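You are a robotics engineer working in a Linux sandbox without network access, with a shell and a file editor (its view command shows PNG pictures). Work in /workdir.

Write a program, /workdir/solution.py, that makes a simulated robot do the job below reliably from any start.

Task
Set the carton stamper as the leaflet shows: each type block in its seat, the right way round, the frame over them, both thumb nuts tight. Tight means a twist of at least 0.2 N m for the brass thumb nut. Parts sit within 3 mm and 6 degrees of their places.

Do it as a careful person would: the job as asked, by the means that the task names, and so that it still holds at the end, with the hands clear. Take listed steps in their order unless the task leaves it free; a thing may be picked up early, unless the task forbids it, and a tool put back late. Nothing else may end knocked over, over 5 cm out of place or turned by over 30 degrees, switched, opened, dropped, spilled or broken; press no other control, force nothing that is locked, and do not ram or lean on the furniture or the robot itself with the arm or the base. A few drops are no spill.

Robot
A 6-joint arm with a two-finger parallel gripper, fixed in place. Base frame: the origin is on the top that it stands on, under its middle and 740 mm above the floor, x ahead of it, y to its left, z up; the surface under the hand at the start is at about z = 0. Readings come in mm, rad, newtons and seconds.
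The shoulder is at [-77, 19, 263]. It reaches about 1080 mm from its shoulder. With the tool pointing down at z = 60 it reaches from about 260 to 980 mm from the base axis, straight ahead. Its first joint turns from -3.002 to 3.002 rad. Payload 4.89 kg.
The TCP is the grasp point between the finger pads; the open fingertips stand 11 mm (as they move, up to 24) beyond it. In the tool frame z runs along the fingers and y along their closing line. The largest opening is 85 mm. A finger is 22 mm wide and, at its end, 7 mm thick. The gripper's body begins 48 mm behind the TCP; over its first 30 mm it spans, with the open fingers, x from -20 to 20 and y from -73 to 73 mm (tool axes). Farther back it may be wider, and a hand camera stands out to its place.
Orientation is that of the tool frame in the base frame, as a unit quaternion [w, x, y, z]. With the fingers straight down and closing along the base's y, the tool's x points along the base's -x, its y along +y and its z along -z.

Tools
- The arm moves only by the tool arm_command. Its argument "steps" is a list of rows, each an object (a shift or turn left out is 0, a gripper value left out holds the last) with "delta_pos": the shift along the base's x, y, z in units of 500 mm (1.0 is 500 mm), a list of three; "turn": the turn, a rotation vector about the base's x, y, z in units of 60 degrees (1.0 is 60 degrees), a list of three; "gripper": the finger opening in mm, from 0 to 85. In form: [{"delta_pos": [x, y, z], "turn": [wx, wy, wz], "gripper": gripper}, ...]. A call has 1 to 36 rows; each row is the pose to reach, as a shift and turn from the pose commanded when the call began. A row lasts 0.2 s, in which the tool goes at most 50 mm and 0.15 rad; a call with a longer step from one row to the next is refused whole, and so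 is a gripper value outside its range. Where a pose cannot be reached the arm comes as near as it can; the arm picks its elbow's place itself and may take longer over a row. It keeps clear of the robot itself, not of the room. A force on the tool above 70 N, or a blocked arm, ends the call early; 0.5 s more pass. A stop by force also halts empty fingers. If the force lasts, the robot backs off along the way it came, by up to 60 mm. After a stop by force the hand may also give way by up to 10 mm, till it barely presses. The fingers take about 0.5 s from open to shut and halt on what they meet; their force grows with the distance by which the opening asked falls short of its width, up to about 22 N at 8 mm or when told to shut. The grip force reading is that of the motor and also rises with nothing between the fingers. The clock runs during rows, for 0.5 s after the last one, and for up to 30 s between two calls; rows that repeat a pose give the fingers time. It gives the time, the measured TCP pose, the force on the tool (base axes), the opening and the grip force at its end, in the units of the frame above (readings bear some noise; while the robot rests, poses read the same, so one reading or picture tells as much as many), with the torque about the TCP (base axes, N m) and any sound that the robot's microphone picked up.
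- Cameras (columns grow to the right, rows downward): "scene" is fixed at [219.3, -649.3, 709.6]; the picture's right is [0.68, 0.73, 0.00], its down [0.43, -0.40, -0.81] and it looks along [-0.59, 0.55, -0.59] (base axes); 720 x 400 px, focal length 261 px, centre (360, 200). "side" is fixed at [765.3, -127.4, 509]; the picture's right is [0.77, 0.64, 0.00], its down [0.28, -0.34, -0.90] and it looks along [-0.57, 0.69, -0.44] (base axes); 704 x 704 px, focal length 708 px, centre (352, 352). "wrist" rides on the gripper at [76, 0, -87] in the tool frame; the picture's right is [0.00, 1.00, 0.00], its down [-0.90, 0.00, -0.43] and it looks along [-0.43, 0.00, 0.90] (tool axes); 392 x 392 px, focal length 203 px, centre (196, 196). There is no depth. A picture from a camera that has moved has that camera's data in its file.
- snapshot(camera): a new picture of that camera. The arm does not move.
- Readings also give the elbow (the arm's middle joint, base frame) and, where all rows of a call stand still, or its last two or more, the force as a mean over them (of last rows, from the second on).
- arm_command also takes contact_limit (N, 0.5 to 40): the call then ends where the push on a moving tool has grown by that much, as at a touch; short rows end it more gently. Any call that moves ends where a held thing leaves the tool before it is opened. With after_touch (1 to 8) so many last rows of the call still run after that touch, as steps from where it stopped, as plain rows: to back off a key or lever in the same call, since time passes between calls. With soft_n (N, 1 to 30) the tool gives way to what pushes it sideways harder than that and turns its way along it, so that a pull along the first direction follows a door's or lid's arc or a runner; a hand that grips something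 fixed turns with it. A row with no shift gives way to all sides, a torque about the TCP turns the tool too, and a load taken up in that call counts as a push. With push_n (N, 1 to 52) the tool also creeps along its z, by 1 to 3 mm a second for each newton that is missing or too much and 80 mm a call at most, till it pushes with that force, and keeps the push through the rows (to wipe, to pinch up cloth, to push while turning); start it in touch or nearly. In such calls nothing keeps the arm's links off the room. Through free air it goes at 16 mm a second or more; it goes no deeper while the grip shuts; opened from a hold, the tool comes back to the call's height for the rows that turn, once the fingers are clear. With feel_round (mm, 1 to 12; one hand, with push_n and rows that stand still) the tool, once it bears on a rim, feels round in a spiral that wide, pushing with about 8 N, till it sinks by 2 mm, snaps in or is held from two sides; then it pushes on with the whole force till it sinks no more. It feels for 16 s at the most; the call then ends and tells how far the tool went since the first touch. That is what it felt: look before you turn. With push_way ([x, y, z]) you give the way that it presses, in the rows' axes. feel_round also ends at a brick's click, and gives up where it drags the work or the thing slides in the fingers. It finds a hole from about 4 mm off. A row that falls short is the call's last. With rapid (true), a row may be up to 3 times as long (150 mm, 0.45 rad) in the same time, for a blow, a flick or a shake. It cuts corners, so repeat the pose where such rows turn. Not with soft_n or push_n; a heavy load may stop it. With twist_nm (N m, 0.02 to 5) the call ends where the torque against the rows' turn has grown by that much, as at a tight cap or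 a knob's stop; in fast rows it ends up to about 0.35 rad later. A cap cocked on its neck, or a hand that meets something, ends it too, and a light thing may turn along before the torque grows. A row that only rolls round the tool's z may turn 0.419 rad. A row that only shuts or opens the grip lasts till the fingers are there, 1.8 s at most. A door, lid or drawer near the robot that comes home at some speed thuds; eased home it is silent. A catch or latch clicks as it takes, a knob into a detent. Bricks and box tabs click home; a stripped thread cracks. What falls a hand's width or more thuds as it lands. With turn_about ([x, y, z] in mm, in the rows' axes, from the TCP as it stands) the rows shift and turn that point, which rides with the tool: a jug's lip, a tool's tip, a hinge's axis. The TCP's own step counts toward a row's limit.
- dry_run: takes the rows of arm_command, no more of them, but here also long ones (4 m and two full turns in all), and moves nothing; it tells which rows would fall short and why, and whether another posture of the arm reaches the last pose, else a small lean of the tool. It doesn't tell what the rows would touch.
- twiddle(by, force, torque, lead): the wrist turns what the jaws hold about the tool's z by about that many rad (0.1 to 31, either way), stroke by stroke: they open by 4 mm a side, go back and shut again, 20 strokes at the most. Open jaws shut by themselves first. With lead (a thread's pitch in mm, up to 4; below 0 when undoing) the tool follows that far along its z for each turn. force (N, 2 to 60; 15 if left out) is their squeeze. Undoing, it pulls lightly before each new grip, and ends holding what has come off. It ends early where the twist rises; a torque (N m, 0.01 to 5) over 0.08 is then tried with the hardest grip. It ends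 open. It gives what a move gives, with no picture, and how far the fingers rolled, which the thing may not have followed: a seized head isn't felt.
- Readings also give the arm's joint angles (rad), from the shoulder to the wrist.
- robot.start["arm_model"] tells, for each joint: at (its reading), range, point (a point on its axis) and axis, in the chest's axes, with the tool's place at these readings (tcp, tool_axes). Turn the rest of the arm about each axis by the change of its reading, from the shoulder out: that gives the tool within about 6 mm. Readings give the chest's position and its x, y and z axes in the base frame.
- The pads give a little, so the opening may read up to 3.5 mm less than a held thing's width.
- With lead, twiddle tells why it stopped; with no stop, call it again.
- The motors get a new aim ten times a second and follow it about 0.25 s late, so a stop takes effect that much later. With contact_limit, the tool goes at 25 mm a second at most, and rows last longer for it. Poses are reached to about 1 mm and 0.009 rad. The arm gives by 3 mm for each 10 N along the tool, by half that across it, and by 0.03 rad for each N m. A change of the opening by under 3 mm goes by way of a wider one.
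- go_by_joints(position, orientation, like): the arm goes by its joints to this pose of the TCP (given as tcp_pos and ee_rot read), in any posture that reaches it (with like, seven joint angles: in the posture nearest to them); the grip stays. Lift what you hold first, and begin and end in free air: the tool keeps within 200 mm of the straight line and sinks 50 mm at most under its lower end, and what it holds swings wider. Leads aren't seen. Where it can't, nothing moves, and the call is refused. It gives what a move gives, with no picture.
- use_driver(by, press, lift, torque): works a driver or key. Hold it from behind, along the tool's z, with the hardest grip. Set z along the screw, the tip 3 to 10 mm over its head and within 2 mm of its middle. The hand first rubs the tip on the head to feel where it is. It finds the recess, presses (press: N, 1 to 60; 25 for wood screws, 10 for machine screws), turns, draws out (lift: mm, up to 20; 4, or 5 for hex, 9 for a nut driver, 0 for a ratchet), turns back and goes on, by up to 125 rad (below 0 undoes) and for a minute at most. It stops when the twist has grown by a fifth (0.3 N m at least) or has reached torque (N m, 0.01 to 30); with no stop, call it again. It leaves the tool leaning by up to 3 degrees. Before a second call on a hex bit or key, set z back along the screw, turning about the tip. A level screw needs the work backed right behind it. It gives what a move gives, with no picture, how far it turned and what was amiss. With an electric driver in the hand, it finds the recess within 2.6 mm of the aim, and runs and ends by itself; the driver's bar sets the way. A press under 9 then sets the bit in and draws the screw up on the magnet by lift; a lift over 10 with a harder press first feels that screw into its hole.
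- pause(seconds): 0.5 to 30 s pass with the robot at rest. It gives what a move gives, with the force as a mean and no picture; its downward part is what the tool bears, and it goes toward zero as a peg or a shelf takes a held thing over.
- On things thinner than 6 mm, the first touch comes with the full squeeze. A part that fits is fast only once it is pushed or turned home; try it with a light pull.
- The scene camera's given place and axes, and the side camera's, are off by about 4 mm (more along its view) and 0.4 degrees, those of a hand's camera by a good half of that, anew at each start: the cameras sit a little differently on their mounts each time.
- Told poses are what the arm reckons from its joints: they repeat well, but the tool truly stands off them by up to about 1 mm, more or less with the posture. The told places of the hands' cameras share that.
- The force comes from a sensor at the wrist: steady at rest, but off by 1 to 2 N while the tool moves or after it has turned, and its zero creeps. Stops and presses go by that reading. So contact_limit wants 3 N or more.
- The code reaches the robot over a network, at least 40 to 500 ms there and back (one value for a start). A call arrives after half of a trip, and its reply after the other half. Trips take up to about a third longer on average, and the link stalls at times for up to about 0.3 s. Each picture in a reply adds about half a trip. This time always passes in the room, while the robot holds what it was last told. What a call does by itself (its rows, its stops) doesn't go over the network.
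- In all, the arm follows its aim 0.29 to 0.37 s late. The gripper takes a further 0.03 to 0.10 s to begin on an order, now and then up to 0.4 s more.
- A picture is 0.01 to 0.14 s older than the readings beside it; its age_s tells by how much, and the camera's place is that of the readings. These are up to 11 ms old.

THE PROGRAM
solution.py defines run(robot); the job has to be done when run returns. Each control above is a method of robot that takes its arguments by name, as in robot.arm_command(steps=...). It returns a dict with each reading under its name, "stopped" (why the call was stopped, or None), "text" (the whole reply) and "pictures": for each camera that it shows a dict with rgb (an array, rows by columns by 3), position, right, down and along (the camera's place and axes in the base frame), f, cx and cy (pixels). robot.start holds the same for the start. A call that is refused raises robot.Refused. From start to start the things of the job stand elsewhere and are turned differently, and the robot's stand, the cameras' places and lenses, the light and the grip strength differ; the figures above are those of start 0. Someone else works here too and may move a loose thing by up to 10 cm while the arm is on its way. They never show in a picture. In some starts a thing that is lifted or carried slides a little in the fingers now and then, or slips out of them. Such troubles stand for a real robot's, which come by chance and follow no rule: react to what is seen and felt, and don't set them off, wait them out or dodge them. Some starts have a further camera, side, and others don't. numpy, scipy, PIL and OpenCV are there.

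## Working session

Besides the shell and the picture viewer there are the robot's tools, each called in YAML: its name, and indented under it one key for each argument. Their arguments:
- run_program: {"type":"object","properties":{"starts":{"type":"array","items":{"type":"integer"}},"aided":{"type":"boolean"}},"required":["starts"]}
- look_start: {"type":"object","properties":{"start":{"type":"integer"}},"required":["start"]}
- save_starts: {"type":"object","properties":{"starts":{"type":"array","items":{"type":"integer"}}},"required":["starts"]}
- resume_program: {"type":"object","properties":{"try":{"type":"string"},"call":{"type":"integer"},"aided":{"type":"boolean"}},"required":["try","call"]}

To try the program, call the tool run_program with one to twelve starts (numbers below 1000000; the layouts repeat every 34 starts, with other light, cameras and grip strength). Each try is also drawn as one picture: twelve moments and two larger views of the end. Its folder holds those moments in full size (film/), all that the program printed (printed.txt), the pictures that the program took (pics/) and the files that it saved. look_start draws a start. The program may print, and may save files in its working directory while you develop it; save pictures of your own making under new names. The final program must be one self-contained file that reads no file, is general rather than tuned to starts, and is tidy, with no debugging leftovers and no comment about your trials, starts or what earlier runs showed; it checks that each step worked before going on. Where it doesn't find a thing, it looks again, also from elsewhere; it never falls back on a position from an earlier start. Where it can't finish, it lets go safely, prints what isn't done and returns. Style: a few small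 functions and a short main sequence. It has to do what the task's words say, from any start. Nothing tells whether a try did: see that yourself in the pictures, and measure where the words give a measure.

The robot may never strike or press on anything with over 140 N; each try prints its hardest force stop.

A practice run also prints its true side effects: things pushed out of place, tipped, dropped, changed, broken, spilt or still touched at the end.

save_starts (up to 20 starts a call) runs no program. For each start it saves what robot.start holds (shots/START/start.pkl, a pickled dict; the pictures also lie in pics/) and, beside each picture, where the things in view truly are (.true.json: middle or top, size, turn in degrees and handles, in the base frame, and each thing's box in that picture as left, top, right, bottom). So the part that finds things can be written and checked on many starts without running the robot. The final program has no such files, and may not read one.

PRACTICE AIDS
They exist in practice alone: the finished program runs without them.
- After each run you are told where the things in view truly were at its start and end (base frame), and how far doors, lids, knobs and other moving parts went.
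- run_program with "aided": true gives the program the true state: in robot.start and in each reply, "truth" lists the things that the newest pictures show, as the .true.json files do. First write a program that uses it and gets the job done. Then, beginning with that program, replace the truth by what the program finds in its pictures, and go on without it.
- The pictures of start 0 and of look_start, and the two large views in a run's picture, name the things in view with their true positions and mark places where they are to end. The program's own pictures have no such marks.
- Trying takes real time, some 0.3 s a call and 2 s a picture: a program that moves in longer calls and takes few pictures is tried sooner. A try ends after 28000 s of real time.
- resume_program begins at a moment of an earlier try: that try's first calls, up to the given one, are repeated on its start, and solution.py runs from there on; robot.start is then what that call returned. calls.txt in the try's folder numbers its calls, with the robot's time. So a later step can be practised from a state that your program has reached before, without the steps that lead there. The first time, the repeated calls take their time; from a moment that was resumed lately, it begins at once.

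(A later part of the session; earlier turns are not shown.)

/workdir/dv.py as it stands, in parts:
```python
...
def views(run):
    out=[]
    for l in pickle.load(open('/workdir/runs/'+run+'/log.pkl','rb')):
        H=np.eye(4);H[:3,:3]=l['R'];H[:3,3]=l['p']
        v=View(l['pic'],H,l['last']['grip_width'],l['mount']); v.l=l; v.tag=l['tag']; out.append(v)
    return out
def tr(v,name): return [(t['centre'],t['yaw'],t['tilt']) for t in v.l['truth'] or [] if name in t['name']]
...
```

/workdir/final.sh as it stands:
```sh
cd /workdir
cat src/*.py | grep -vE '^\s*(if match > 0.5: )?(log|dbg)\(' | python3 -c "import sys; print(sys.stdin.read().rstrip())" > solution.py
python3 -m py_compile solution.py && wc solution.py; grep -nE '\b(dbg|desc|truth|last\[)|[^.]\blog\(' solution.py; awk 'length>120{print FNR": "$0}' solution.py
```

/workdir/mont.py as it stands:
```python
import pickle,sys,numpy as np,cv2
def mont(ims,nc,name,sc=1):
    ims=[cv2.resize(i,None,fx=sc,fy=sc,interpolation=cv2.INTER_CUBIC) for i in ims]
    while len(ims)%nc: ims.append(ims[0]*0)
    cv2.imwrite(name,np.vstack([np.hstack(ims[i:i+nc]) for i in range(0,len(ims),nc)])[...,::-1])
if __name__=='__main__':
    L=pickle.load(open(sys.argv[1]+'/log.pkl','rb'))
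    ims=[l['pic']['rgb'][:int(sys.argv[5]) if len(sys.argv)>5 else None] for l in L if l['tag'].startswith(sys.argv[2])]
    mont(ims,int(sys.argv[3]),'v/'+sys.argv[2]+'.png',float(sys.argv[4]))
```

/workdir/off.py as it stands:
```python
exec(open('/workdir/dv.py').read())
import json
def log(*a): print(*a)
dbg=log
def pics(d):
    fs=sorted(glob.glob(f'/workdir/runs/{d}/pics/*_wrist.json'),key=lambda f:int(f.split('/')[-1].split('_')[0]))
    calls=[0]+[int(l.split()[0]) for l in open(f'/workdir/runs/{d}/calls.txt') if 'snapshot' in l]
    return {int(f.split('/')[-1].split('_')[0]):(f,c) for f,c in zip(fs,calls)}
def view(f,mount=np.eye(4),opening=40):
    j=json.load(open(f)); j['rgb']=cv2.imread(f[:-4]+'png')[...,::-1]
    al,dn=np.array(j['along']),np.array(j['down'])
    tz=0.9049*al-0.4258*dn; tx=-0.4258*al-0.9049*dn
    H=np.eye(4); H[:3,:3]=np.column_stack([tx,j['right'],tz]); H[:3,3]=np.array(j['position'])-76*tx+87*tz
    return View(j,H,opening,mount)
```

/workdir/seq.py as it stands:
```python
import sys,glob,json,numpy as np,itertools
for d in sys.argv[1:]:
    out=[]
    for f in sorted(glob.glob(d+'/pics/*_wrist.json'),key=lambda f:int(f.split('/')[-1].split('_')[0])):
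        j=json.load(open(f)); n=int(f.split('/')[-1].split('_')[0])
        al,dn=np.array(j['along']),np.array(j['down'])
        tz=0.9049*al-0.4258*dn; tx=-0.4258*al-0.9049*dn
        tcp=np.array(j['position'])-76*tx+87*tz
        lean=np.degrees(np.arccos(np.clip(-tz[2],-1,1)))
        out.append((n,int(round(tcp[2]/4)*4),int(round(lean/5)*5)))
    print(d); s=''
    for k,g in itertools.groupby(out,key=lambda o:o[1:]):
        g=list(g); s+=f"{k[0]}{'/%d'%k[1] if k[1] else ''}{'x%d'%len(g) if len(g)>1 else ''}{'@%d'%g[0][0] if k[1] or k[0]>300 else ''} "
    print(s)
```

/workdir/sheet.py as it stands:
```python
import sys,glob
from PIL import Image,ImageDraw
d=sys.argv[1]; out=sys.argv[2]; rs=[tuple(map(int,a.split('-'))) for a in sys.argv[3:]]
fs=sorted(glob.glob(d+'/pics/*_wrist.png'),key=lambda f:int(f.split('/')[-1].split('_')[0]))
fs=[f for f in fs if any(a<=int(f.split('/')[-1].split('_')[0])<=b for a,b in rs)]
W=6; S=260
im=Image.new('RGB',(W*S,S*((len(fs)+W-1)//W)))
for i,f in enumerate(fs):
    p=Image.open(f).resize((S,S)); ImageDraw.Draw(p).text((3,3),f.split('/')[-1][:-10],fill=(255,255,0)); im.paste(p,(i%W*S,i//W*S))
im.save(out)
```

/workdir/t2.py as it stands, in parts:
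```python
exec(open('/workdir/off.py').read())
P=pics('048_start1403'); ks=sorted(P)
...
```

```bash
cd /workdir && d=$(ls -d runs/* | tail -1); echo $d; cat $d/log.txt; python3 - <<E
exec(open('/workdir/dv.py').read())
for v in views('${d##*/}'): print(v.tag, tr(v,'frame'), tr(v,'plate'))
E
```

```text
runs/051_start1403
850s v4 frame [217.  430.7  23. ] y171.0 p0.0 r0.0 [217.9 430.9  32.4] y170.1 p-5.6 r-3.0 1.56
867s v5 frame in hand [-0.6 -0.8  0.6] y0.1 p1.0 r1.3 0.62
869s v6 frame in hand [-0.1  0.5 -0.9] y0.1 p-0.7 r-0.8 0.51
872s v6 frame left 0.74
902s v10 frame [219.  432.7  23. ] y-9.0 p0.0 r0.0 [218.9 431.6  24.5] y-10.3 p0.8 r-0.2 1.67
measure_frame [([219.0, 431.0, 38.0], 170.0, 6)] [([219.0, 433.0, 19.0], 170.0, 0)]
measure_frame [([219.0, 431.0, 38.0], 170.0, 6)] [([219.0, 433.0, 19.0], 170.0, 0)]
measure_frame [([219.0, 431.0, 38.0], 170.0, 6)] [([219.0, 433.0, 19.0], 170.0, 0)]
measure_frame [([219.0, 431.0, 38.0], 170.0, 6)] [([219.0, 433.0, 19.0], 170.0, 0)]
lower_frame [([219.0, 432.0, 85.0], 170.0, 2)] [([219.0, 433.0, 19.0], 170.0, 0)]
lower_frame [([219.0, 432.0, 66.0], 170.0, 0)] [([219.0, 433.0, 19.0], 170.0, 0)]
measure_frame [([219.0, 432.0, 30.0], 170.0, 0)] [([219.0, 433.0, 19.0], 170.0, 0)]
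measure_frame [([219.0, 432.0, 30.0], 170.0, 0)] [([219.0, 433.0, 19.0], 170.0, 0)]
measure_frame [([219.0, 432.0, 30.0], 170.0, 0)] [([219.0, 433.0, 19.0], 170.0, 0)]
measure_frame [([219.0, 432.0, 30.0], 170.0, 0)] [([219.0, 433.0, 19.0], 170.0, 0)]
```

```bash
cd /workdir && sh final.sh; diff solution.py old/final_048.py; cp solution.py old/final_052.py; grep -nE "\b(log|dbg|desc)\(|pickle|open\(|truth" solution.py; awk 'length>120' solution.py | wc -l
```

```text
 1355  8490 63947 solution.py
1189,1190c1189
<     among_blocks = sits(frame, bench.plate @ seats, 18, 12)
<     if take(bench, frame @ hold, 4, 4 if among_blocks else 12):
---
>     if take(bench, frame @ hold, 4, 12):
127:    return np.log((rgb[..., :2].min(-1) + 30) / (rgb[..., 2] + 30))
131:    return np.log((rgb[..., 2] + 30) / (rgb[..., 0] + 30))
145:    return np.tanh(ndimage.gaussian_gradient_magnitude(np.log(rgb[..., 2] + 20), 1) / 0.03)
324:    shade = np.log(view.rgb.mean(-1) + 20)
0
```

run_program:
  starts: [3401,3744,4087,4430,4773]

```text
start 3401: the program ran to its end; ended at 1567 s after 990 calls; force stops 0; side effects: none; picture: runs/052_start3401/film.png
truly, at the start (base frame, mm): steel stamp plate middle [205.0, 448.0, 19.0], turned -15.0 degrees; arrows block middle [-50.0, 728.0, 16.0], turned -21.0 degrees; letter t block middle [254.0, 664.0, 21.0], turned 90.0 degrees; letter o block middle [188.0, 616.0, 21.0], turned 90.0 degrees; letter l block middle [188.0, 760.0, 21.0], turned 90.0 degrees; figure five block middle [254.0, 616.0, 21.0], turned 90.0 degrees; figure three block middle [188.0, 712.0, 21.0], turned 90.0 degrees; figure seven block middle [254.0, 760.0, 21.0], turned 90.0 degrees; figure two block middle [122.0, 616.0, 21.0],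 turned 90.0 degrees; figure four block middle [254.0, 712.0, 21.0], turned 90.0 degrees; silver clamping frame middle [159.0, 213.0, 27.0], turned 90.0 degrees; brass thumb nut middle [389.0, 207.0, 7.0], turned -49.0 degrees; brass thumb nut middle [400.0, 311.0, 7.0], turned 134.0 degrees
truly, at the end (base frame, mm): steel stamp plate middle [204.0, 448.0, 19.0], turned -14.0 degrees; arrows block middle [169.0, 484.0, 28.0], turned -14.0 degrees; letter t block middle [211.0, 473.0, 28.0], turned -14.0 degrees; letter o block middle [238.0, 466.0, 28.0], turned 166.0 degrees; letter l block middle [266.0, 459.0, 28.0], turned -14.0 degrees; figure five block middle [142.0, 437.0, 28.0], turned -15.0 degrees; figure three block middle [170.0, 430.0, 28.0], turned -14.0 degrees; figure seven block middle [198.0, 423.0, 28.0], turned -14.0 degrees; figure two block middle [226.0, 416.0, 28.0], turned -14.0 degrees; figure four block middle [254.0, 408.0, 28.0], turned -14.0 degrees; silver clamping frame middle [205.0, 448.0, 30.0], turned 166.0 degrees; brass thumb nut middle [118.0, 470.0, 32.0], turned -156.0 degrees; brass thumb nut middle [291.0, 426.0, 32.0], turned 116.0 degrees; figure one block middle [188.0, 664.0, 21.0], turned 90.0 degrees; wooden type tray middle [188.0, 688.0, 6.0], turned 90.0 degrees; carton stamper leaflet middle [-93.0, 368.0, 133.0], turned 102.0 degrees
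The stamper is set.

start 3744: the program ran to its end; ended at 1207 s after 893 calls; force stops 0; side effects: none; picture: runs/052_start3744/film.png
truly, at the start (base frame, mm): steel stamp plate middle [217.0, 453.0, 19.0], turned 94.0 degrees; arrows block middle [75.0, 806.0, 16.0], turned -137.0 degrees; letter t block middle [263.0, 670.0, 21.0], turned 82.0 degrees; letter o block middle [191.0, 632.0, 21.0], turned 82.0 degrees; letter l block middle [203.0, 780.0, 21.0], turned -174.0 degrees; figure five block middle [256.0, 622.0, 21.0], turned 82.0 degrees; figure three block middle [144.0, 749.0, 21.0], turned 8.0 degrees; figure seven block middle [276.0, 765.0, 21.0], turned 82.0 degrees; figure two block middle [67.0, 529.0, 16.0], turned 94.0 degrees; figure four block middle [270.0, 718.0, 21.0], turned 82.0 degrees; silver clamping frame middle [158.0, 195.0, 27.0], turned 88.0 degrees; brass thumb nut middle [400.0, 308.0, 7.0], turned 44.0 degrees; brass thumb nut middle [344.0, 262.0, 7.0], turned 176.0 degrees; carton stamper leaflet middle [-92.0, 402.0, 133.0], turned 92.0 degrees; wooden parts board middle [196.0, 194.0, 9.0], turned 88.0 degrees
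truly, at the end (base frame, mm): steel stamp plate middle [217.0, 452.0, 19.0], turned 94.0 degrees; arrows block middle [194.0, 408.0, 28.0], turned 94.0 degrees; letter t block middle [191.0, 450.0, 28.0], turned 94.0 degrees; letter o block middle [189.0, 479.0, 28.0], turned 94.0 degrees; letter l block middle [186.0, 508.0, 28.0], turned 94.0 degrees; figure five block middle [247.0, 396.0, 28.0], turned 94.0 degrees; figure three block middle [245.0, 425.0, 28.0], turned 94.0 degrees; figure seven block middle [242.0, 454.0, 28.0], turned 94.0 degrees; figure two block middle [240.0, 483.0, 28.0], turned 94.0 degrees; figure four block middle [238.0, 512.0, 28.0], turned 94.0 degrees; silver clamping frame middle [217.0, 452.0, 30.0], turned 94.0 degrees; brass thumb nut middle [224.0, 364.0, 32.0], turned 132.0 degrees; brass thumb nut middle [211.0, 541.0, 32.0], turned -87.0 degrees; figure one block middle [198.0, 679.0, 21.0], turned 82.0 degrees; wooden parts board middle [196.0, 194.0, 9.0], turned 88.0 degrees; wooden type tray middle [201.0, 703.0, 6.0], turned 82.0 degrees
The stamper is set.

start 4087: the program ran to its end; ended at 1306 s after 895 calls; force stops 0; side effects: none; picture: runs/052_start4087/film.png
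truly, at the start (base frame, mm): steel stamp plate middle [312.0, 448.0, 19.0], turned -175.0 degrees; arrows block middle [107.0, 749.0, 21.0], turned 89.0 degrees; letter t block middle [238.0, 675.0, 21.0], turned 89.0 degrees; letter o block middle [171.0, 628.0, 21.0], turned 89.0 degrees; letter l block middle [173.0, 772.0, 21.0], turned 89.0 degrees; figure five block middle [344.0, 602.0, 16.0], turned 167.0 degrees; figure three block middle [172.0, 724.0, 21.0], turned 89.0 degrees; figure seven block middle [239.0, 771.0, 21.0], turned 89.0 degrees; figure two block middle [109.0, 366.0, 16.0], turned 88.0 degrees; figure four block middle [238.0, 723.0, 21.0], turned 89.0 degrees; silver clamping frame middle [162.0, 210.0, 27.0], turned 90.0 degrees; brass thumb nut middle [384.0, 297.0, 7.0], turned 102.0 degrees; brass thumb nut middle [324.0, 306.0, 7.0], turned -138.0 degrees; figure one block middle [172.0, 676.0, 21.0], turned 89.0 degrees; wooden type tray middle [172.0, 700.0, 6.0], turned 89.0 degrees; carton stamper leaflet middle [-72.0, 500.0, 133.0], turned 84.0 degrees
truly, at the end (base frame, mm): steel stamp plate middle [312.0, 446.0, 19.0], turned -176.0 degrees; arrows block middle [357.0, 423.0, 28.0], turned -175.0 degrees; letter t block middle [314.0, 421.0, 28.0], turned -176.0 degrees; letter o block middle [286.0, 418.0, 28.0], turned -176.0 degrees; letter l block middle [256.0, 416.0, 28.0], turned -176.0 degrees; figure five block middle [367.0, 476.0, 28.0], turned -176.0 degrees; figure three block middle [339.0, 474.0, 28.0], turned -176.0 degrees; figure seven block middle [310.0, 472.0, 28.0], turned -176.0 degrees; figure two block middle [281.0, 469.0, 28.0], turned -175.0 degrees; figure four block middle [253.0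, 467.0, 28.0], turned -176.0 degrees; silver clamping frame middle [312.0, 445.0, 30.0], turned 4.0 degrees; brass thumb nut middle [223.0, 439.0, 32.0], turned 102.0 degrees; brass thumb nut middle [401.0, 453.0, 32.0], turned -136.0 degrees; figure one block middle [172.0, 676.0, 21.0], turned 89.0 degrees; wooden type tray middle [172.0, 700.0, 6.0], turned 89.0 degrees
The stamper is set.

start 4430: the program ran to its end; ended at 1360 s after 994 calls; force stops 0; side effects: none; picture: runs/052_start4430/film.png
truly, at the start (base frame, mm): steel stamp plate middle [220.0, 450.0, 19.0], turned 90.0 degrees; arrows block middle [111.0, 749.0, 21.0], turned 89.0 degrees; letter t block middle [242.0, 674.0, 21.0], turned 89.0 degrees; letter o block middle [175.0, 627.0, 21.0], turned 89.0 degrees; letter l block middle [178.0, 771.0, 21.0], turned 89.0 degrees; figure five block middle [425.0, 524.0, 16.0], turned 11.0 degrees; figure three block middle [177.0, 723.0, 21.0], turned 89.0 degrees; figure seven block middle [244.0, 770.0, 21.0], turned 89.0 degrees; figure two block middle [103.0, 426.0, 16.0], turned 160.0 degrees; figure four block middle [243.0, 722.0, 21.0], turned 89.0 degrees; silver clamping frame middle [160.0, 219.0, 27.0], turned 88.0 degrees; brass thumb nut middle [345.0, 248.0, 7.0], turned 79.0 degrees; brass thumb nut middle [289.0, 308.0, 15.0], turned 106.0 degrees; figure one block middle [176.0, 675.0, 21.0], turned 89.0 degrees; wooden type tray middle [177.0, 699.0, 6.0], turned 89.0 degrees; carton stamper leaflet middle [-65.0, 389.0, 133.0], turned 95.0 degrees
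truly, at the end (base frame, mm): steel stamp plate middle [219.0, 449.0, 19.0], turned 90.0 degrees; arrows block middle [193.0, 406.0, 28.0], turned 90.0 degrees; letter t block middle [193.0, 449.0, 28.0], turned 90.0 degrees; letter o block middle [193.0, 478.0, 28.0], turned -90.0 degrees; letter l block middle [193.0, 507.0, 28.0], turned 90.0 degrees; figure five block middle [245.0, 392.0, 28.0], turned 90.0 degrees; figure three block middle [245.0, 421.0, 28.0], turned 90.0 degrees; figure seven block middle [245.0, 450.0, 28.0], turned 90.0 degrees; figure two block middle [245.0, 479.0, 28.0], turned 90.0 degrees; figure four block middle [245.0, 507.0, 28.0], turned 90.0 degrees; silver clamping frame middle [219.0, 450.0, 30.0], turned 90.0 degrees; brass thumb nut middle [219.0, 538.0, 32.0], turned 128.0 degrees; brass thumb nut middle [220.0, 360.0, 32.0], turned 119.0 degrees; wooden parts board middle [198.0, 218.0, 9.0], turned 88.0 degrees; figure one block middle [176.0, 675.0, 21.0], turned 89.0 degrees; wooden type tray middle [177.0, 699.0, 6.0], turned 89.0 degrees
The stamper is set.

start 4773: the program ran to its end; ended at 1380 s after 895 calls; force stops 0; side effects: none; picture: runs/052_start4773/film.png
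truly, at the start (base frame, mm): steel stamp plate middle [192.0, 418.0, 19.0], turned -168.0 degrees; arrows block middle [-41.0, 733.0, 16.0], turned -109.0 degrees; letter t block middle [266.0, 664.0, 21.0], turned 87.0 degrees; letter o block middle [150.0, 624.0, 21.0], turned 166.0 degrees; letter l block middle [205.0, 764.0, 21.0], turned 87.0 degrees; figure five block middle [233.0, 542.0, 16.0], turned -77.0 degrees; figure three block middle [203.0, 716.0, 21.0], turned 87.0 degrees; figure seven block middle [271.0, 760.0, 21.0], turned 87.0 degrees; figure two block middle [79.0, 543.0, 16.0], turned -136.0 degrees; figure four block middle [268.0, 712.0, 21.0], turned 87.0 degrees; silver clamping frame middle [159.0, 204.0, 27.0], turned 88.0 degrees; brass thumb nut middle [402.0, 222.0, 7.0], turned -40.0 degrees; brass thumb nut middle [248.0, 227.0, 15.0], turned 33.0 degrees; figure one block middle [200.0, 668.0, 21.0], turned 87.0 degrees; wooden type tray middle [201.0, 692.0, 6.0], turned 87.0 degrees; carton stamper leaflet middle [-93.0, 385.0, 133.0], turned 95.0 degrees
truly, at the end (base frame, mm): steel stamp plate middle [192.0, 416.0, 19.0], turned -168.0 degrees; arrows block middle [239.0, 400.0, 28.0], turned -168.0 degrees; letter t block middle [197.0, 391.0, 28.0], turned -168.0 degrees; letter o block middle [169.0, 385.0, 28.0], turned -168.0 degrees; letter l block middle [141.0, 379.0, 28.0], turned -168.0 degrees; figure five block middle [243.0, 453.0, 28.0], turned -168.0 degrees; figure three block middle [215.0, 448.0, 28.0], turned -168.0 degrees; figure seven block middle [187.0, 442.0, 28.0], turned -168.0 degrees; figure two block middle [158.0, 435.0, 28.0], turned -168.0 degrees; figure four block middle [130.0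, 429.0, 28.0], turned -168.0 degrees; silver clamping frame middle [192.0, 415.0, 30.0], turned 12.0 degrees; brass thumb nut middle [105.0, 398.0, 32.0], turned -26.0 degrees; brass thumb nut middle [279.0, 435.0, 32.0], turned -116.0 degrees; figure one block middle [200.0, 668.0, 21.0], turned 87.0 degrees; wooden type tray middle [201.0, 692.0, 6.0], turned 87.0 degrees; wooden parts board middle [197.0, 202.0, 9.0], turned 88.0 degrees
The stamper is set.
```

run_program:
  starts: [5116,5459,5803,6146,6489]

```text
start 5116: the program ran to its end; ended at 1598 s after 882 calls; force stops 0; side effects: none; picture: runs/053_start5116/film.png
truly, at the start (base frame, mm): steel stamp plate middle [191.0, 458.0, 19.0], turned 93.0 degrees; arrows block middle [119.0, 749.0, 21.0], turned 88.0 degrees; letter t block middle [259.0, 668.0, 21.0], turned 132.0 degrees; letter o block middle [181.0, 627.0, 21.0], turned 88.0 degrees; letter l block middle [186.0, 771.0, 21.0], turned 88.0 degrees; figure five block middle [352.0, 601.0, 16.0], turned 41.0 degrees; figure three block middle [184.0, 723.0, 21.0], turned 88.0 degrees; figure seven block middle [252.0, 769.0, 21.0], turned 88.0 degrees; figure two block middle [107.0, 626.0, 21.0], turned 125.0 degrees; figure four block middle [250.0, 721.0, 21.0], turned 88.0 degrees; silver clamping frame middle [163.0, 205.0, 27.0], turned 83.0 degrees; brass thumb nut middle [354.0, 179.0, 7.0], turned -36.0 degrees; brass thumb nut middle [378.0, 370.0, 7.0], turned -162.0 degrees; carton stamper leaflet middle [-62.0, 428.0, 133.0], turned 89.0 degrees
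truly, at the end (base frame, mm): steel stamp plate middle [191.0, 458.0, 19.0], turned 94.0 degrees; arrows block middle [168.0, 413.0, 28.0], turned 94.0 degrees; letter t block middle [164.0, 456.0, 28.0], turned 93.0 degrees; letter o block middle [163.0, 485.0, 28.0], turned -86.0 degrees; letter l block middle [161.0, 513.0, 28.0], turned 93.0 degrees; figure five block middle [220.0, 401.0, 28.0], turned 93.0 degrees; figure three block middle [218.0, 430.0, 28.0], turned 94.0 degrees; figure seven block middle [216.0, 459.0, 28.0], turned 94.0 degrees; figure two block middle [215.0, 488.0, 28.0], turned 94.0 degrees; figure four block middle [213.0, 517.0, 28.0], turned 94.0 degrees; silver clamping frame middle [190.0, 458.0, 30.0], turned 94.0 degrees; brass thumb nut middle [185.0, 546.0, 32.0], turned 65.0 degrees; brass thumb nut middle [196.0, 369.0, 32.0], turned -78.0 degrees; figure one block middle [183.0, 675.0, 21.0], turned 88.0 degrees; wooden parts board middle [200.0, 200.0, 9.0], turned 83.0 degrees; wooden type tray middle [184.0, 699.0, 6.0], turned 88.0 degrees
The stamper is set.

start 5459: the program ran to its end; ended at 1419 s after 997 calls; force stops 0; side effects: none; picture: runs/053_start5459/film.png
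truly, at the start (base frame, mm): steel stamp plate middle [301.0, 483.0, 19.0], turned 14.0 degrees; arrows block middle [131.0, 745.0, 21.0], turned 92.0 degrees; letter t block middle [265.0, 677.0, 21.0], turned 92.0 degrees; letter o block middle [142.0, 508.0, 16.0], turned -32.0 degrees; letter l block middle [196.0, 771.0, 21.0], turned 92.0 degrees; figure five block middle [266.0, 629.0, 21.0], turned 92.0 degrees; figure three block middle [198.0, 723.0, 21.0], turned 92.0 degrees; figure seven block middle [262.0, 773.0, 21.0], turned 92.0 degrees; figure two block middle [124.0, 415.0, 16.0], turned 170.0 degrees; figure four block middle [263.0, 725.0, 21.0], turned 92.0 degrees; silver clamping frame middle [162.0, 210.0, 27.0], turned 90.0 degrees; brass thumb nut middle [252.0, 179.0, 15.0], turned -39.0 degrees; brass thumb nut middle [404.0, 345.0, 7.0], turned 174.0 degrees; carton stamper leaflet middle [-107.0, 431.0, 133.0], turned 86.0 degrees; wooden parts board middle [200.0, 210.0, 9.0], turned 90.0 degrees; figure one block middle [199.0, 675.0, 21.0], turned 92.0 degrees
truly, at the end (base frame, mm): steel stamp plate middle [300.0, 483.0, 19.0], turned 14.0 degrees; arrows block middle [252.0, 498.0, 28.0], turned 14.0 degrees; letter t block middle [294.0, 508.0, 28.0], turned 14.0 degrees; letter o block middle [322.0, 515.0, 28.0], turned 14.0 degrees; letter l block middle [350.0, 522.0, 28.0], turned 14.0 degrees; figure five block middle [251.0, 444.0, 28.0], turned 14.0 degrees; figure three block middle [278.0, 451.0, 28.0], turned 14.0 degrees; figure seven block middle [307.0, 458.0, 28.0], turned 14.0 degrees; figure two block middle [335.0, 465.0, 28.0], turned 14.0 degrees; figure four block middle [362.0, 472.0, 28.0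], turned 14.0 degrees; silver clamping frame middle [300.0, 483.0, 30.0], turned 14.0 degrees; brass thumb nut middle [214.0, 462.0, 32.0], turned 131.0 degrees; brass thumb nut middle [386.0, 505.0, 32.0], turned -173.0 degrees; figure one block middle [199.0, 675.0, 21.0], turned 92.0 degrees; wooden type tray middle [198.0, 699.0, 6.0], turned 92.0 degrees; wooden parts board middle [200.0, 210.0, 9.0], turned 90.0 degrees
The stamper is set.

start 5803: the program ran to its end; ended at 1250 s after 905 calls; force stops 0; side effects: none; picture: runs/053_start5803/film.png
truly, at the start (base frame, mm): steel stamp plate middle [242.0, 453.0, 19.0], turned -30.0 degrees; arrows block middle [65.0, 748.0, 16.0], turned 125.0 degrees; letter t block middle [278.0, 673.0, 21.0], turned -165.0 degrees; letter o block middle [197.0, 631.0, 21.0], turned 86.0 degrees; letter l block middle [206.0, 775.0, 21.0], turned 86.0 degrees; figure five block middle [262.0, 627.0, 21.0], turned 86.0 degrees; figure three block middle [203.0, 727.0, 21.0], turned 86.0 degrees; figure seven block middle [272.0, 770.0, 21.0], turned 86.0 degrees; figure two block middle [144.0, 655.0, 21.0], turned -77.0 degrees; figure four block middle [269.0, 722.0, 21.0], turned 86.0 degrees; silver clamping frame middle [156.0, 210.0, 27.0], turned 87.0 degrees; brass thumb nut middle [360.0, 176.0, 7.0], turned 167.0 degrees; brass thumb nut middle [310.0, 248.0, 7.0], turned 5.0 degrees; carton stamper leaflet middle [-65.0, 399.0, 133.0], turned 100.0 degrees
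truly, at the end (base frame, mm): steel stamp plate middle [241.0, 452.0, 19.0], turned -30.0 degrees; arrows block middle [217.0, 496.0, 28.0], turned -30.0 degrees; letter t block middle [254.0, 474.0, 28.0], turned -30.0 degrees; letter o block middle [279.0, 460.0, 28.0], turned 150.0 degrees; letter l block middle [304.0, 445.0, 28.0], turned -30.0 degrees; figure five block middle [179.0, 458.0, 28.0], turned -30.0 degrees; figure three block middle [203.0, 443.0, 28.0], turned -30.0 degrees; figure seven block middle [228.0, 429.0, 28.0], turned -29.0 degrees; figure two block middle [253.0, 415.0, 28.0], turned -30.0 degrees; figure four block middle [278.0, 401.0, 28.0], turned -30.0 degrees; silver clamping frame middle [241.0, 453.0, 30.0], turned 150.0 degrees; brass thumb nut middle [318.0, 408.0, 32.0], turned 145.0 degrees; brass thumb nut middle [164.0, 496.0, 32.0], turned 145.0 degrees; figure one block middle [200.0, 679.0, 21.0], turned 86.0 degrees; wooden type tray middle [201.0, 703.0, 6.0], turned 86.0 degrees; carton stamper leaflet middle [-65.0, 399.0, 133.0], turned 100.0 degrees
The stamper is set.

start 6146: the program ran to its end; ended at 1352 s after 975 calls; force stops 0; side effects: none; picture: runs/053_start6146/film.png
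truly, at the start (base frame, mm): steel stamp plate middle [277.0, 466.0, 19.0], turned -176.0 degrees; arrows block middle [124.0, 736.0, 21.0], turned 90.0 degrees; letter t block middle [254.0, 641.0, 21.0], turned 118.0 degrees; letter o block middle [177.0, 613.0, 21.0], turned -57.0 degrees; letter l block middle [190.0, 760.0, 21.0], turned 90.0 degrees; figure five block middle [392.0, 585.0, 16.0], turned 122.0 degrees; figure three block middle [190.0, 712.0, 21.0], turned 90.0 degrees; figure seven block middle [370.0, 714.0, 16.0], turned -65.0 degrees; figure two block middle [124.0, 616.0, 21.0], turned 90.0 degrees; figure four block middle [256.0, 712.0, 21.0], turned 90.0 degrees; silver clamping frame middle [165.0, 219.0, 27.0], turned 86.0 degrees; brass thumb nut middle [356.0, 254.0, 7.0], turned 159.0 degrees; brass thumb nut middle [301.0, 307.0, 15.0], turned 174.0 degrees; wooden parts board middle [203.0, 216.0, 9.0], turned 86.0 degrees
truly, at the end (base frame, mm): steel stamp plate middle [276.0, 465.0, 19.0], turned -175.0 degrees; arrows block middle [321.0, 443.0, 28.0], turned -175.0 degrees; letter t block middle [278.0, 440.0, 28.0], turned -175.0 degrees; letter o block middle [249.0, 437.0, 28.0], turned 5.0 degrees; letter l block middle [221.0, 435.0, 28.0], turned -175.0 degrees; figure five block middle [332.0, 495.0, 28.0], turned -175.0 degrees; figure three block middle [303.0, 493.0, 28.0], turned -175.0 degrees; figure seven block middle [274.0, 491.0, 28.0], turned -175.0 degrees; figure two block middle [245.0, 489.0, 28.0], turned -175.0 degrees; figure four block middle [216.0, 486.0, 28.0], turned -175.0 degrees; silver clamping frame middle [276.0, 464.0, 30.0], turned 5.0 degrees; brass thumb nut middle [187.0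, 458.0, 32.0], turned 161.0 degrees; brass thumb nut middle [365.0, 472.0, 32.0], turned 104.0 degrees; figure one block middle [190.0, 664.0, 21.0], turned 90.0 degrees; wooden type tray middle [190.0, 688.0, 6.0], turned 90.0 degrees; wooden parts board middle [203.0, 216.0, 9.0], turned 86.0 degrees
The stamper is set.

start 6489: the program ran to its end; ended at 1285 s after 982 calls; force stops 0; side effects: none; picture: runs/053_start6489/film.png
truly, at the start (base frame, mm): steel stamp plate middle [296.0, 444.0, 19.0], turned 153.0 degrees; arrows block middle [101.0, 733.0, 21.0], turned 95.0 degrees; letter t block middle [239.0, 672.0, 21.0], turned 95.0 degrees; letter o block middle [177.0, 619.0, 21.0], turned 95.0 degrees; letter l block middle [165.0, 763.0, 21.0], turned 95.0 degrees; figure five block middle [415.0, 591.0, 16.0], turned -104.0 degrees; figure three block middle [169.0, 715.0, 21.0], turned 95.0 degrees; figure seven block middle [231.0, 768.0, 21.0], turned 95.0 degrees; figure two block middle [85.0, 544.0, 16.0], turned -94.0 degrees; figure four block middle [235.0, 720.0, 21.0], turned 95.0 degrees; silver clamping frame middle [155.0, 194.0, 27.0], turned 88.0 degrees; brass thumb nut middle [265.0, 154.0, 15.0], turned -42.0 degrees; brass thumb nut middle [367.0, 226.0, 7.0], turned -97.0 degrees; figure one block middle [173.0, 667.0, 21.0], turned 95.0 degrees; wooden type tray middle [171.0, 691.0, 6.0], turned 95.0 degrees; wooden parts board middle [193.0, 192.0, 9.0], turned 88.0 degrees
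truly, at the end (base frame, mm): steel stamp plate middle [295.0, 444.0, 19.0], turned 153.0 degrees; arrows block middle [322.0, 402.0, 28.0], turned 154.0 degrees; letter t block middle [284.0, 421.0, 28.0], turned 153.0 degrees; letter o block middle [258.0, 434.0, 28.0], turned -27.0 degrees; letter l block middle [232.0, 447.0, 28.0], turned 154.0 degrees; figure five block middle [359.0, 441.0, 28.0], turned 153.0 degrees; figure three block middle [333.0, 454.0, 28.0], turned 153.0 degrees; figure seven block middle [307.0, 467.0, 28.0], turned 153.0 degrees; figure two block middle [281.0, 480.0, 28.0], turned 154.0 degrees; figure four block middle [255.0, 493.0, 28.0], turned 153.0 degrees; silver clamping frame middle [295.0, 445.0, 30.0], turned 154.0 degrees; brass thumb nut middle [375.0, 404.0, 32.0], turned 86.0 degrees; brass thumb nut middle [216.0, 484.0, 32.0], turned -122.0 degrees; wooden parts board middle [193.0, 192.0, 9.0], turned 88.0 degrees
The stamper is set.
```

```bash
cd /workdir && python3 seq.py runs/052_start* runs/053_start* | sed -E 's/16[04] 88 92x2 13[26]x2/B/g; s/16[04] 88x3 136x2/B/g; s/116 ((108|112)(x[23])? )+100 ((108|112)(x[23])? )+/N /g'
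```

```text
runs/052_start3401
336@0 420x3@4 316/20x2@20 264/20@25 420@29 340x3@33 420/30x5@42 132 128x2 152 148 136x2 340x4@91 172 B 172x3 B B B B B B B B 160/10x2@450 92 164/10x4@471 92 108/10@503 88/20@505 172x2 164/10x2@519 360x5@528 N 92 N 92 136x2 N 352x5@782 116 112x3 100 112x4 108x3 100 108x3 92 N 92 136x2 N 
runs/052_start3744
308@0 420@4 340x3@8 420/30x6@16 128x2 132 148 152 136x2 340x4@65 172 B 172x4 B B B B B B B B 160/10x2@435 92 108/10@453 84/20@455 172x2 164/10x2@470 N 92 N 92 136x2 N 360x5@708 N 92 N 92 136x2 N 
runs/052_start4087
308@0 420@4 340x3@8 420/30x6@16 132x3 148 152 136x2 340x4@65 172 B 172x5 B B B B 88 92x2 136x2 B B B 160/10x2@435 92 108/10@456 88/20@458 80/20@462 172x2 164/10x2@477 N 92 N 92 136x2 N 360x5@710 N 92 N 92 136x2 N 
runs/052_start4430
292 420@4 340x3@8 420/30x5@16 128x2 132 148 152 136x2 340x4@63 172 B 172x5 B B 164 88 172 B B B B B B 360x5@452 160/10x2@469 92 108/10@489 88/15@491 172x2 164/10x2@506 N 92 N 92 136x2 N 352@779 348@782 352x3@785 N 92 N 92 136x2 N 
runs/052_start4773
220 420@4 340x3@8 420/30x5@17 132 128 132 152x2 136x2 340x4@65 172 B 172x2 B 164 88 172 B B B 360x4@297 172 B B B B 160/10x2@456 92 108/10@477 92/20@479 172x2 164/10x2@494 N 92 N 92 136x2 N 352x3@729 N 92 N 92 136x2 N 
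runs/053_start5116
328@0 420@4 340x3@8 420/30x6@17 132x3 152 148 136x2 340x4@70 172 B 172x4 B B B B B B B B 160/10x2@440 92 108/10@458 88/15@460 172x2 164/10x2@475 N 92 N 92 136x2 N 360x5@713 N 92 N 92 136x2 N 
runs/053_start5459
332@0 420@4 340x3@8 420/30x6@16 132x3 152 148 136x2 340x6@66 172 B 172x2 B B B B B B B B 164/10@433 160/10@435 92 108/10@455 88/15@457 172x2 164/10x2@471 N 92 N 92 136x2 N 360x5@730 116 112 88/10@755 100/10x3@758 88/10x2@768 352x2@779 348@785 352@788 348@791 352@794 N 92 N 92 136x2 N 
runs/053_start5803
332@0 420@4 340x3@8 420/30x6@16 132 128 132 148 152 136x2 340x4@65 172 B 172x3 B B B B B B B B 160/10x2@429 92 108/10@450 88/20@452 172x2 164/10x2@466 N 92 N 92 136x2 N 360x5@706 N 92 N 92 136x2 N 
runs/053_start6146
260 420x2@4 340x3@11 420/30x6@20 132x3 152x2 136x2 340x4@69 172 B 172x5 B B B B B 164 88 360x5@343 172 B B B 160/10x2@489 92 108/10@510 88/15@512 172x2 164/10x2@527 N 92 N 92 136x2 N 352@780 348x2@783 352x2@789 N 92 N 92 136x2 N 
runs/053_start6489
320@0 420@4 340x3@8 420/30x6@16 132x2 128 152 148 136x2 340x4@65 172 B 172 B B B B 172x6 B B B B 160/10x2@440 92 108/10@458 88/20@461 172x2 164/10x2@475 N 92 N 92 136x2 N 360x5@736 116 112 88/10@763 100/10x3@766 88/10x2@775 348@787 352x4@790 N 92 N 92 136x2 N 
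```

```bash
cd /workdir && python3 sheet.py runs/052_start3401 s3401.png 450-505 796-850; cat > t3.py <<'E'
exec(open('/workdir/off.py').read())
ims=[]
for d in ('052_start4430','052_start4773','053_start6146'):
    P=pics(d); ks=sorted(P); z=[view(P[k][0]).hand[2,3] for k in ks]
    for i in range(20,len(ks)-1):
        if 84<z[i]<90 and 155<z[i-1]<168 and z[i+1]>160:
            j=next(j for j in range(i+1,len(ks)) if z[j]<200)
            print(d,ks[i],[l.split()[3] for l in open(f'/workdir/runs/{d}/calls.txt').read().splitlines()[P[ks[i]][1]:P[ks[i+1]][1]]])
            for k in (ks[i-1],ks[i],ks[j],ks[j+2]):
                im=cv2.imread(P[k][0][:-4]+'png')[:290,:,::-1].copy(); cv2.putText(im,f'{d[-4:]} {k}',(4,16),0,.5,(255,255,0),1); ims.append(im)
mont(ims,4,'/workdir/v/gone.png',1)
P=pics('052_start3401'); L=open('/workdir/runs/052_start3401/calls.txt').read().splitlines(); ks=sorted(P)
for a,b in zip(ks,ks[1:]):
    if (450<a<475 or 796<a<850) and P[b][1]-P[a][1]>7: print(a,b,'; '.join(L[P[a][1]-1:P[b][1]]))
E
python3 t3.py
```

```text
052_start4430 225 ['dry_run', 'arm_command', 'arm_command', 'snapshot']
052_start4773 180 ['dry_run', 'arm_command', 'arm_command', 'snapshot']
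053_start6146 337 ['dry_run', 'dry_run', 'dry_run', 'arm_command', 'arm_command', 'snapshot']
459 471 411 566.5 s snapshot; 412 566.9 s dry_run; 413 568.2 s arm_command; 414 569.5 s arm_command; 415 573.7 s arm_command; 416 579.1 s arm_command; 417 580.4 s arm_command; 418 583.1 s arm_command; 419 583.4 s dry_run; 420 584.7 s arm_command; 421 587.4 s arm_command; 422 587.6 s snapshot
815 830 754 1153.7 s snapshot; 755 1154.0 s dry_run; 756 1154.2 s dry_run; 757 1154.5 s dry_run; 758 1155.8 s arm_command; 759 1160.7 s arm_command; 760 1162.0 s arm_command; 761 1165.1 s arm_command; 762 1166.4 s arm_command; 763 1168.2 s arm_command; 764 1168.4 s dry_run; 765 1169.3 s arm_command; 766 1171.0 s arm_command; 767 1176.0 s arm_command; 768 1176.2 s snapshot
847 858 785 1192.8 s snapshot; 786 1193.2 s dry_run; 787 1193.4 s dry_run; 788 1193.6 s dry_run; 789 1194.9 s arm_command; 790 1199.8 s arm_command; 791 1201.2 s arm_command; 792 1204.3 s arm_command; 793 1205.6 s arm_command; 794 1207.4 s arm_command; 795 1213.3 s arm_command; 796 1213.5 s snapshot
```

View /workdir/s3401.png

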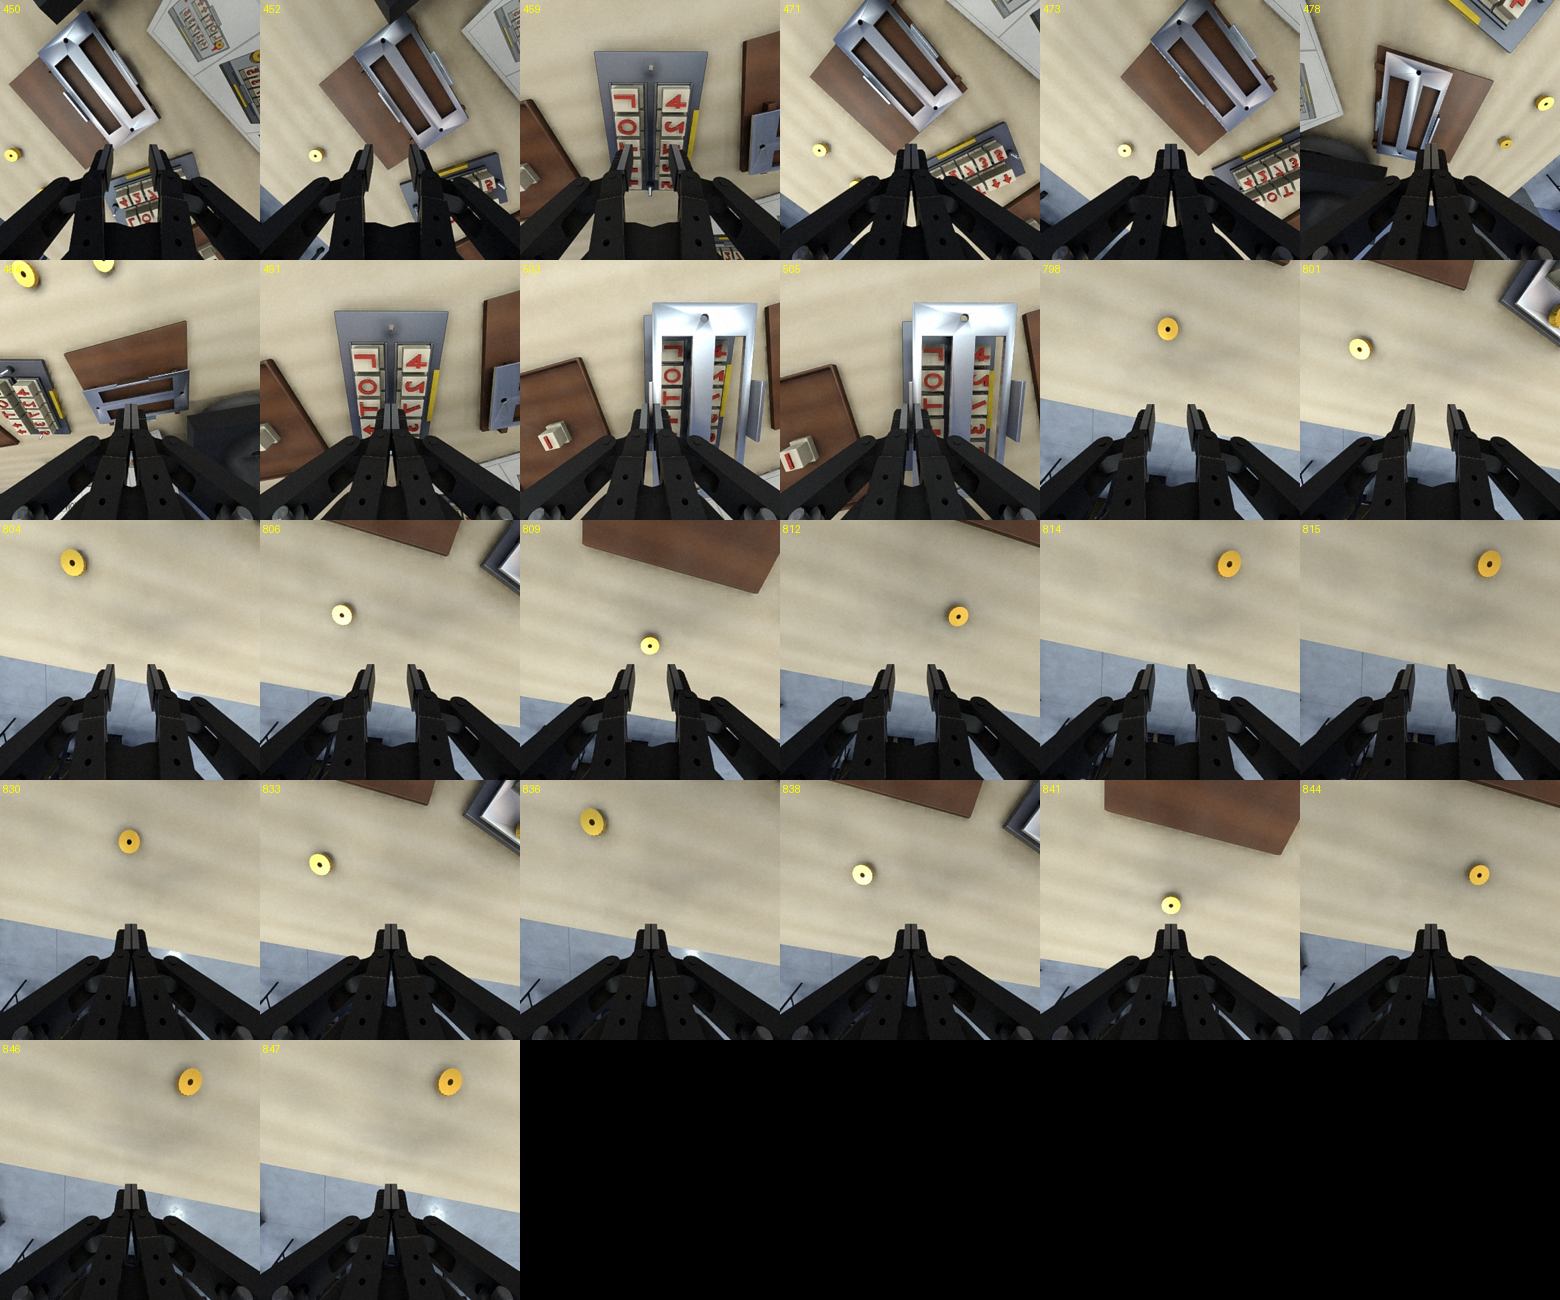

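View /workdir/v/gone.png

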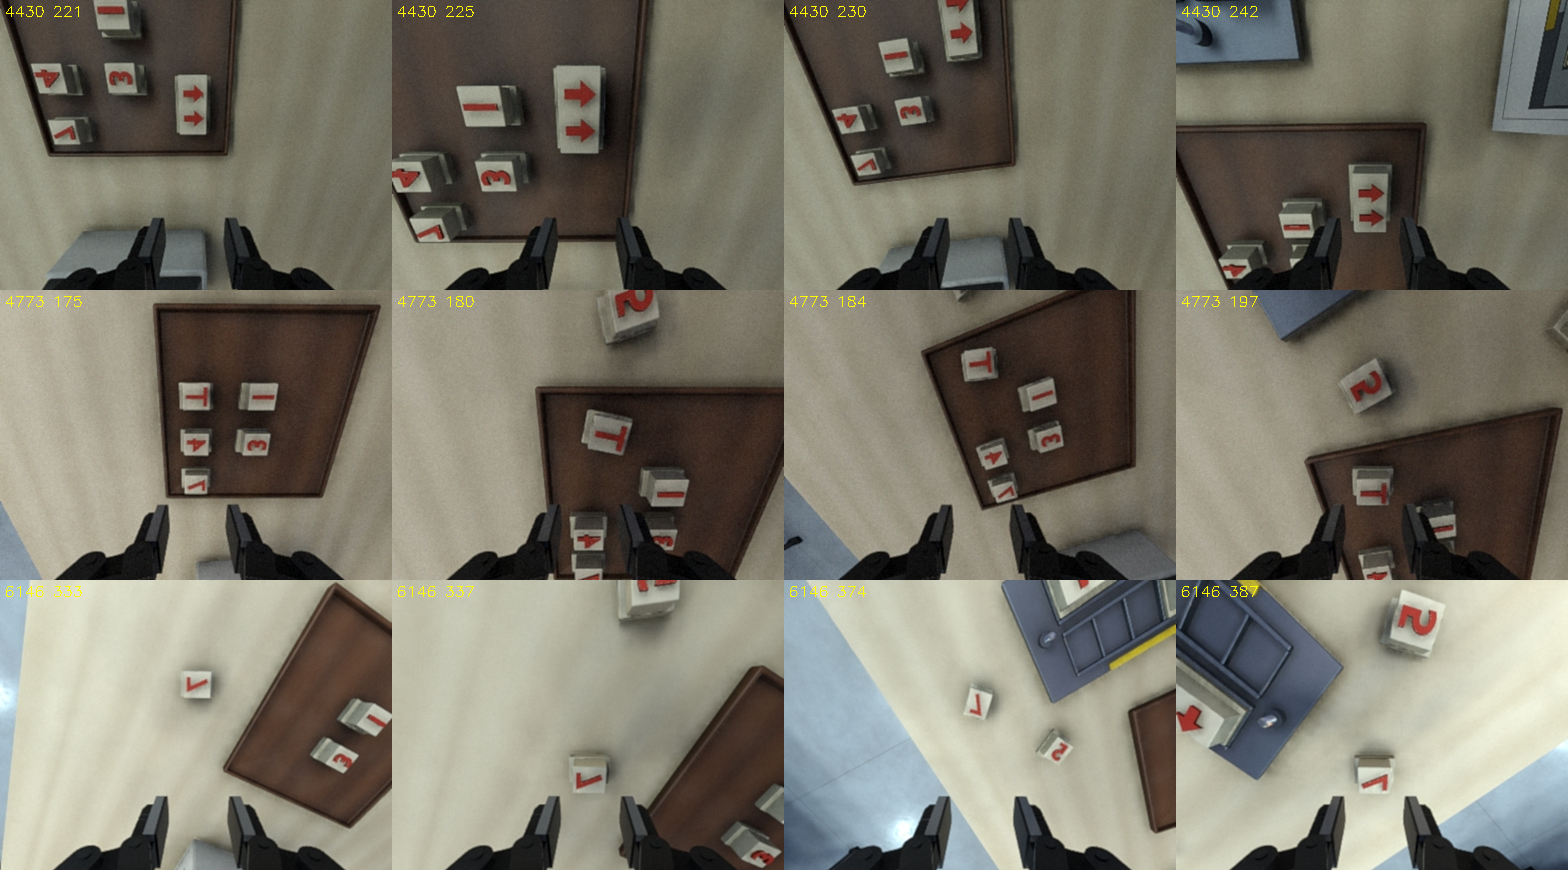

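```bash
cd /workdir && for d in runs/052_start* runs/053_start*; do cmp solution.py $d/solution.py && echo -n "same "; done; echo; python3 -m py_compile solution.py && grep -nE "^(import|from) " solution.py; grep -nE "print\(|open\(|pickle|truth|trial|earlier|start [0-9]" solution.py
```

```text
same same same same same same same same same same 
6:from contextlib import suppress
7:from itertools import chain, compress, islice, product
9:import cv2
10:import numpy as np
11:from numpy.lib.stride_tricks import sliding_window_view
12:from numpy.linalg import inv, norm
13:from scipy import ndimage
14:from scipy.spatial.transform import Rotation
768:    def errors(trial):
770:            view.camera = view.told @ nudge(trial[6:])
771:        return edge_errors(views, matches, plate @ nudge(trial[:6]))
1353:        print(f"Stopped: {trouble}.")
1355:    print(f"Not done: {', '.join(undone(bench))}." if undone(bench) else "The stamper is set.")
```

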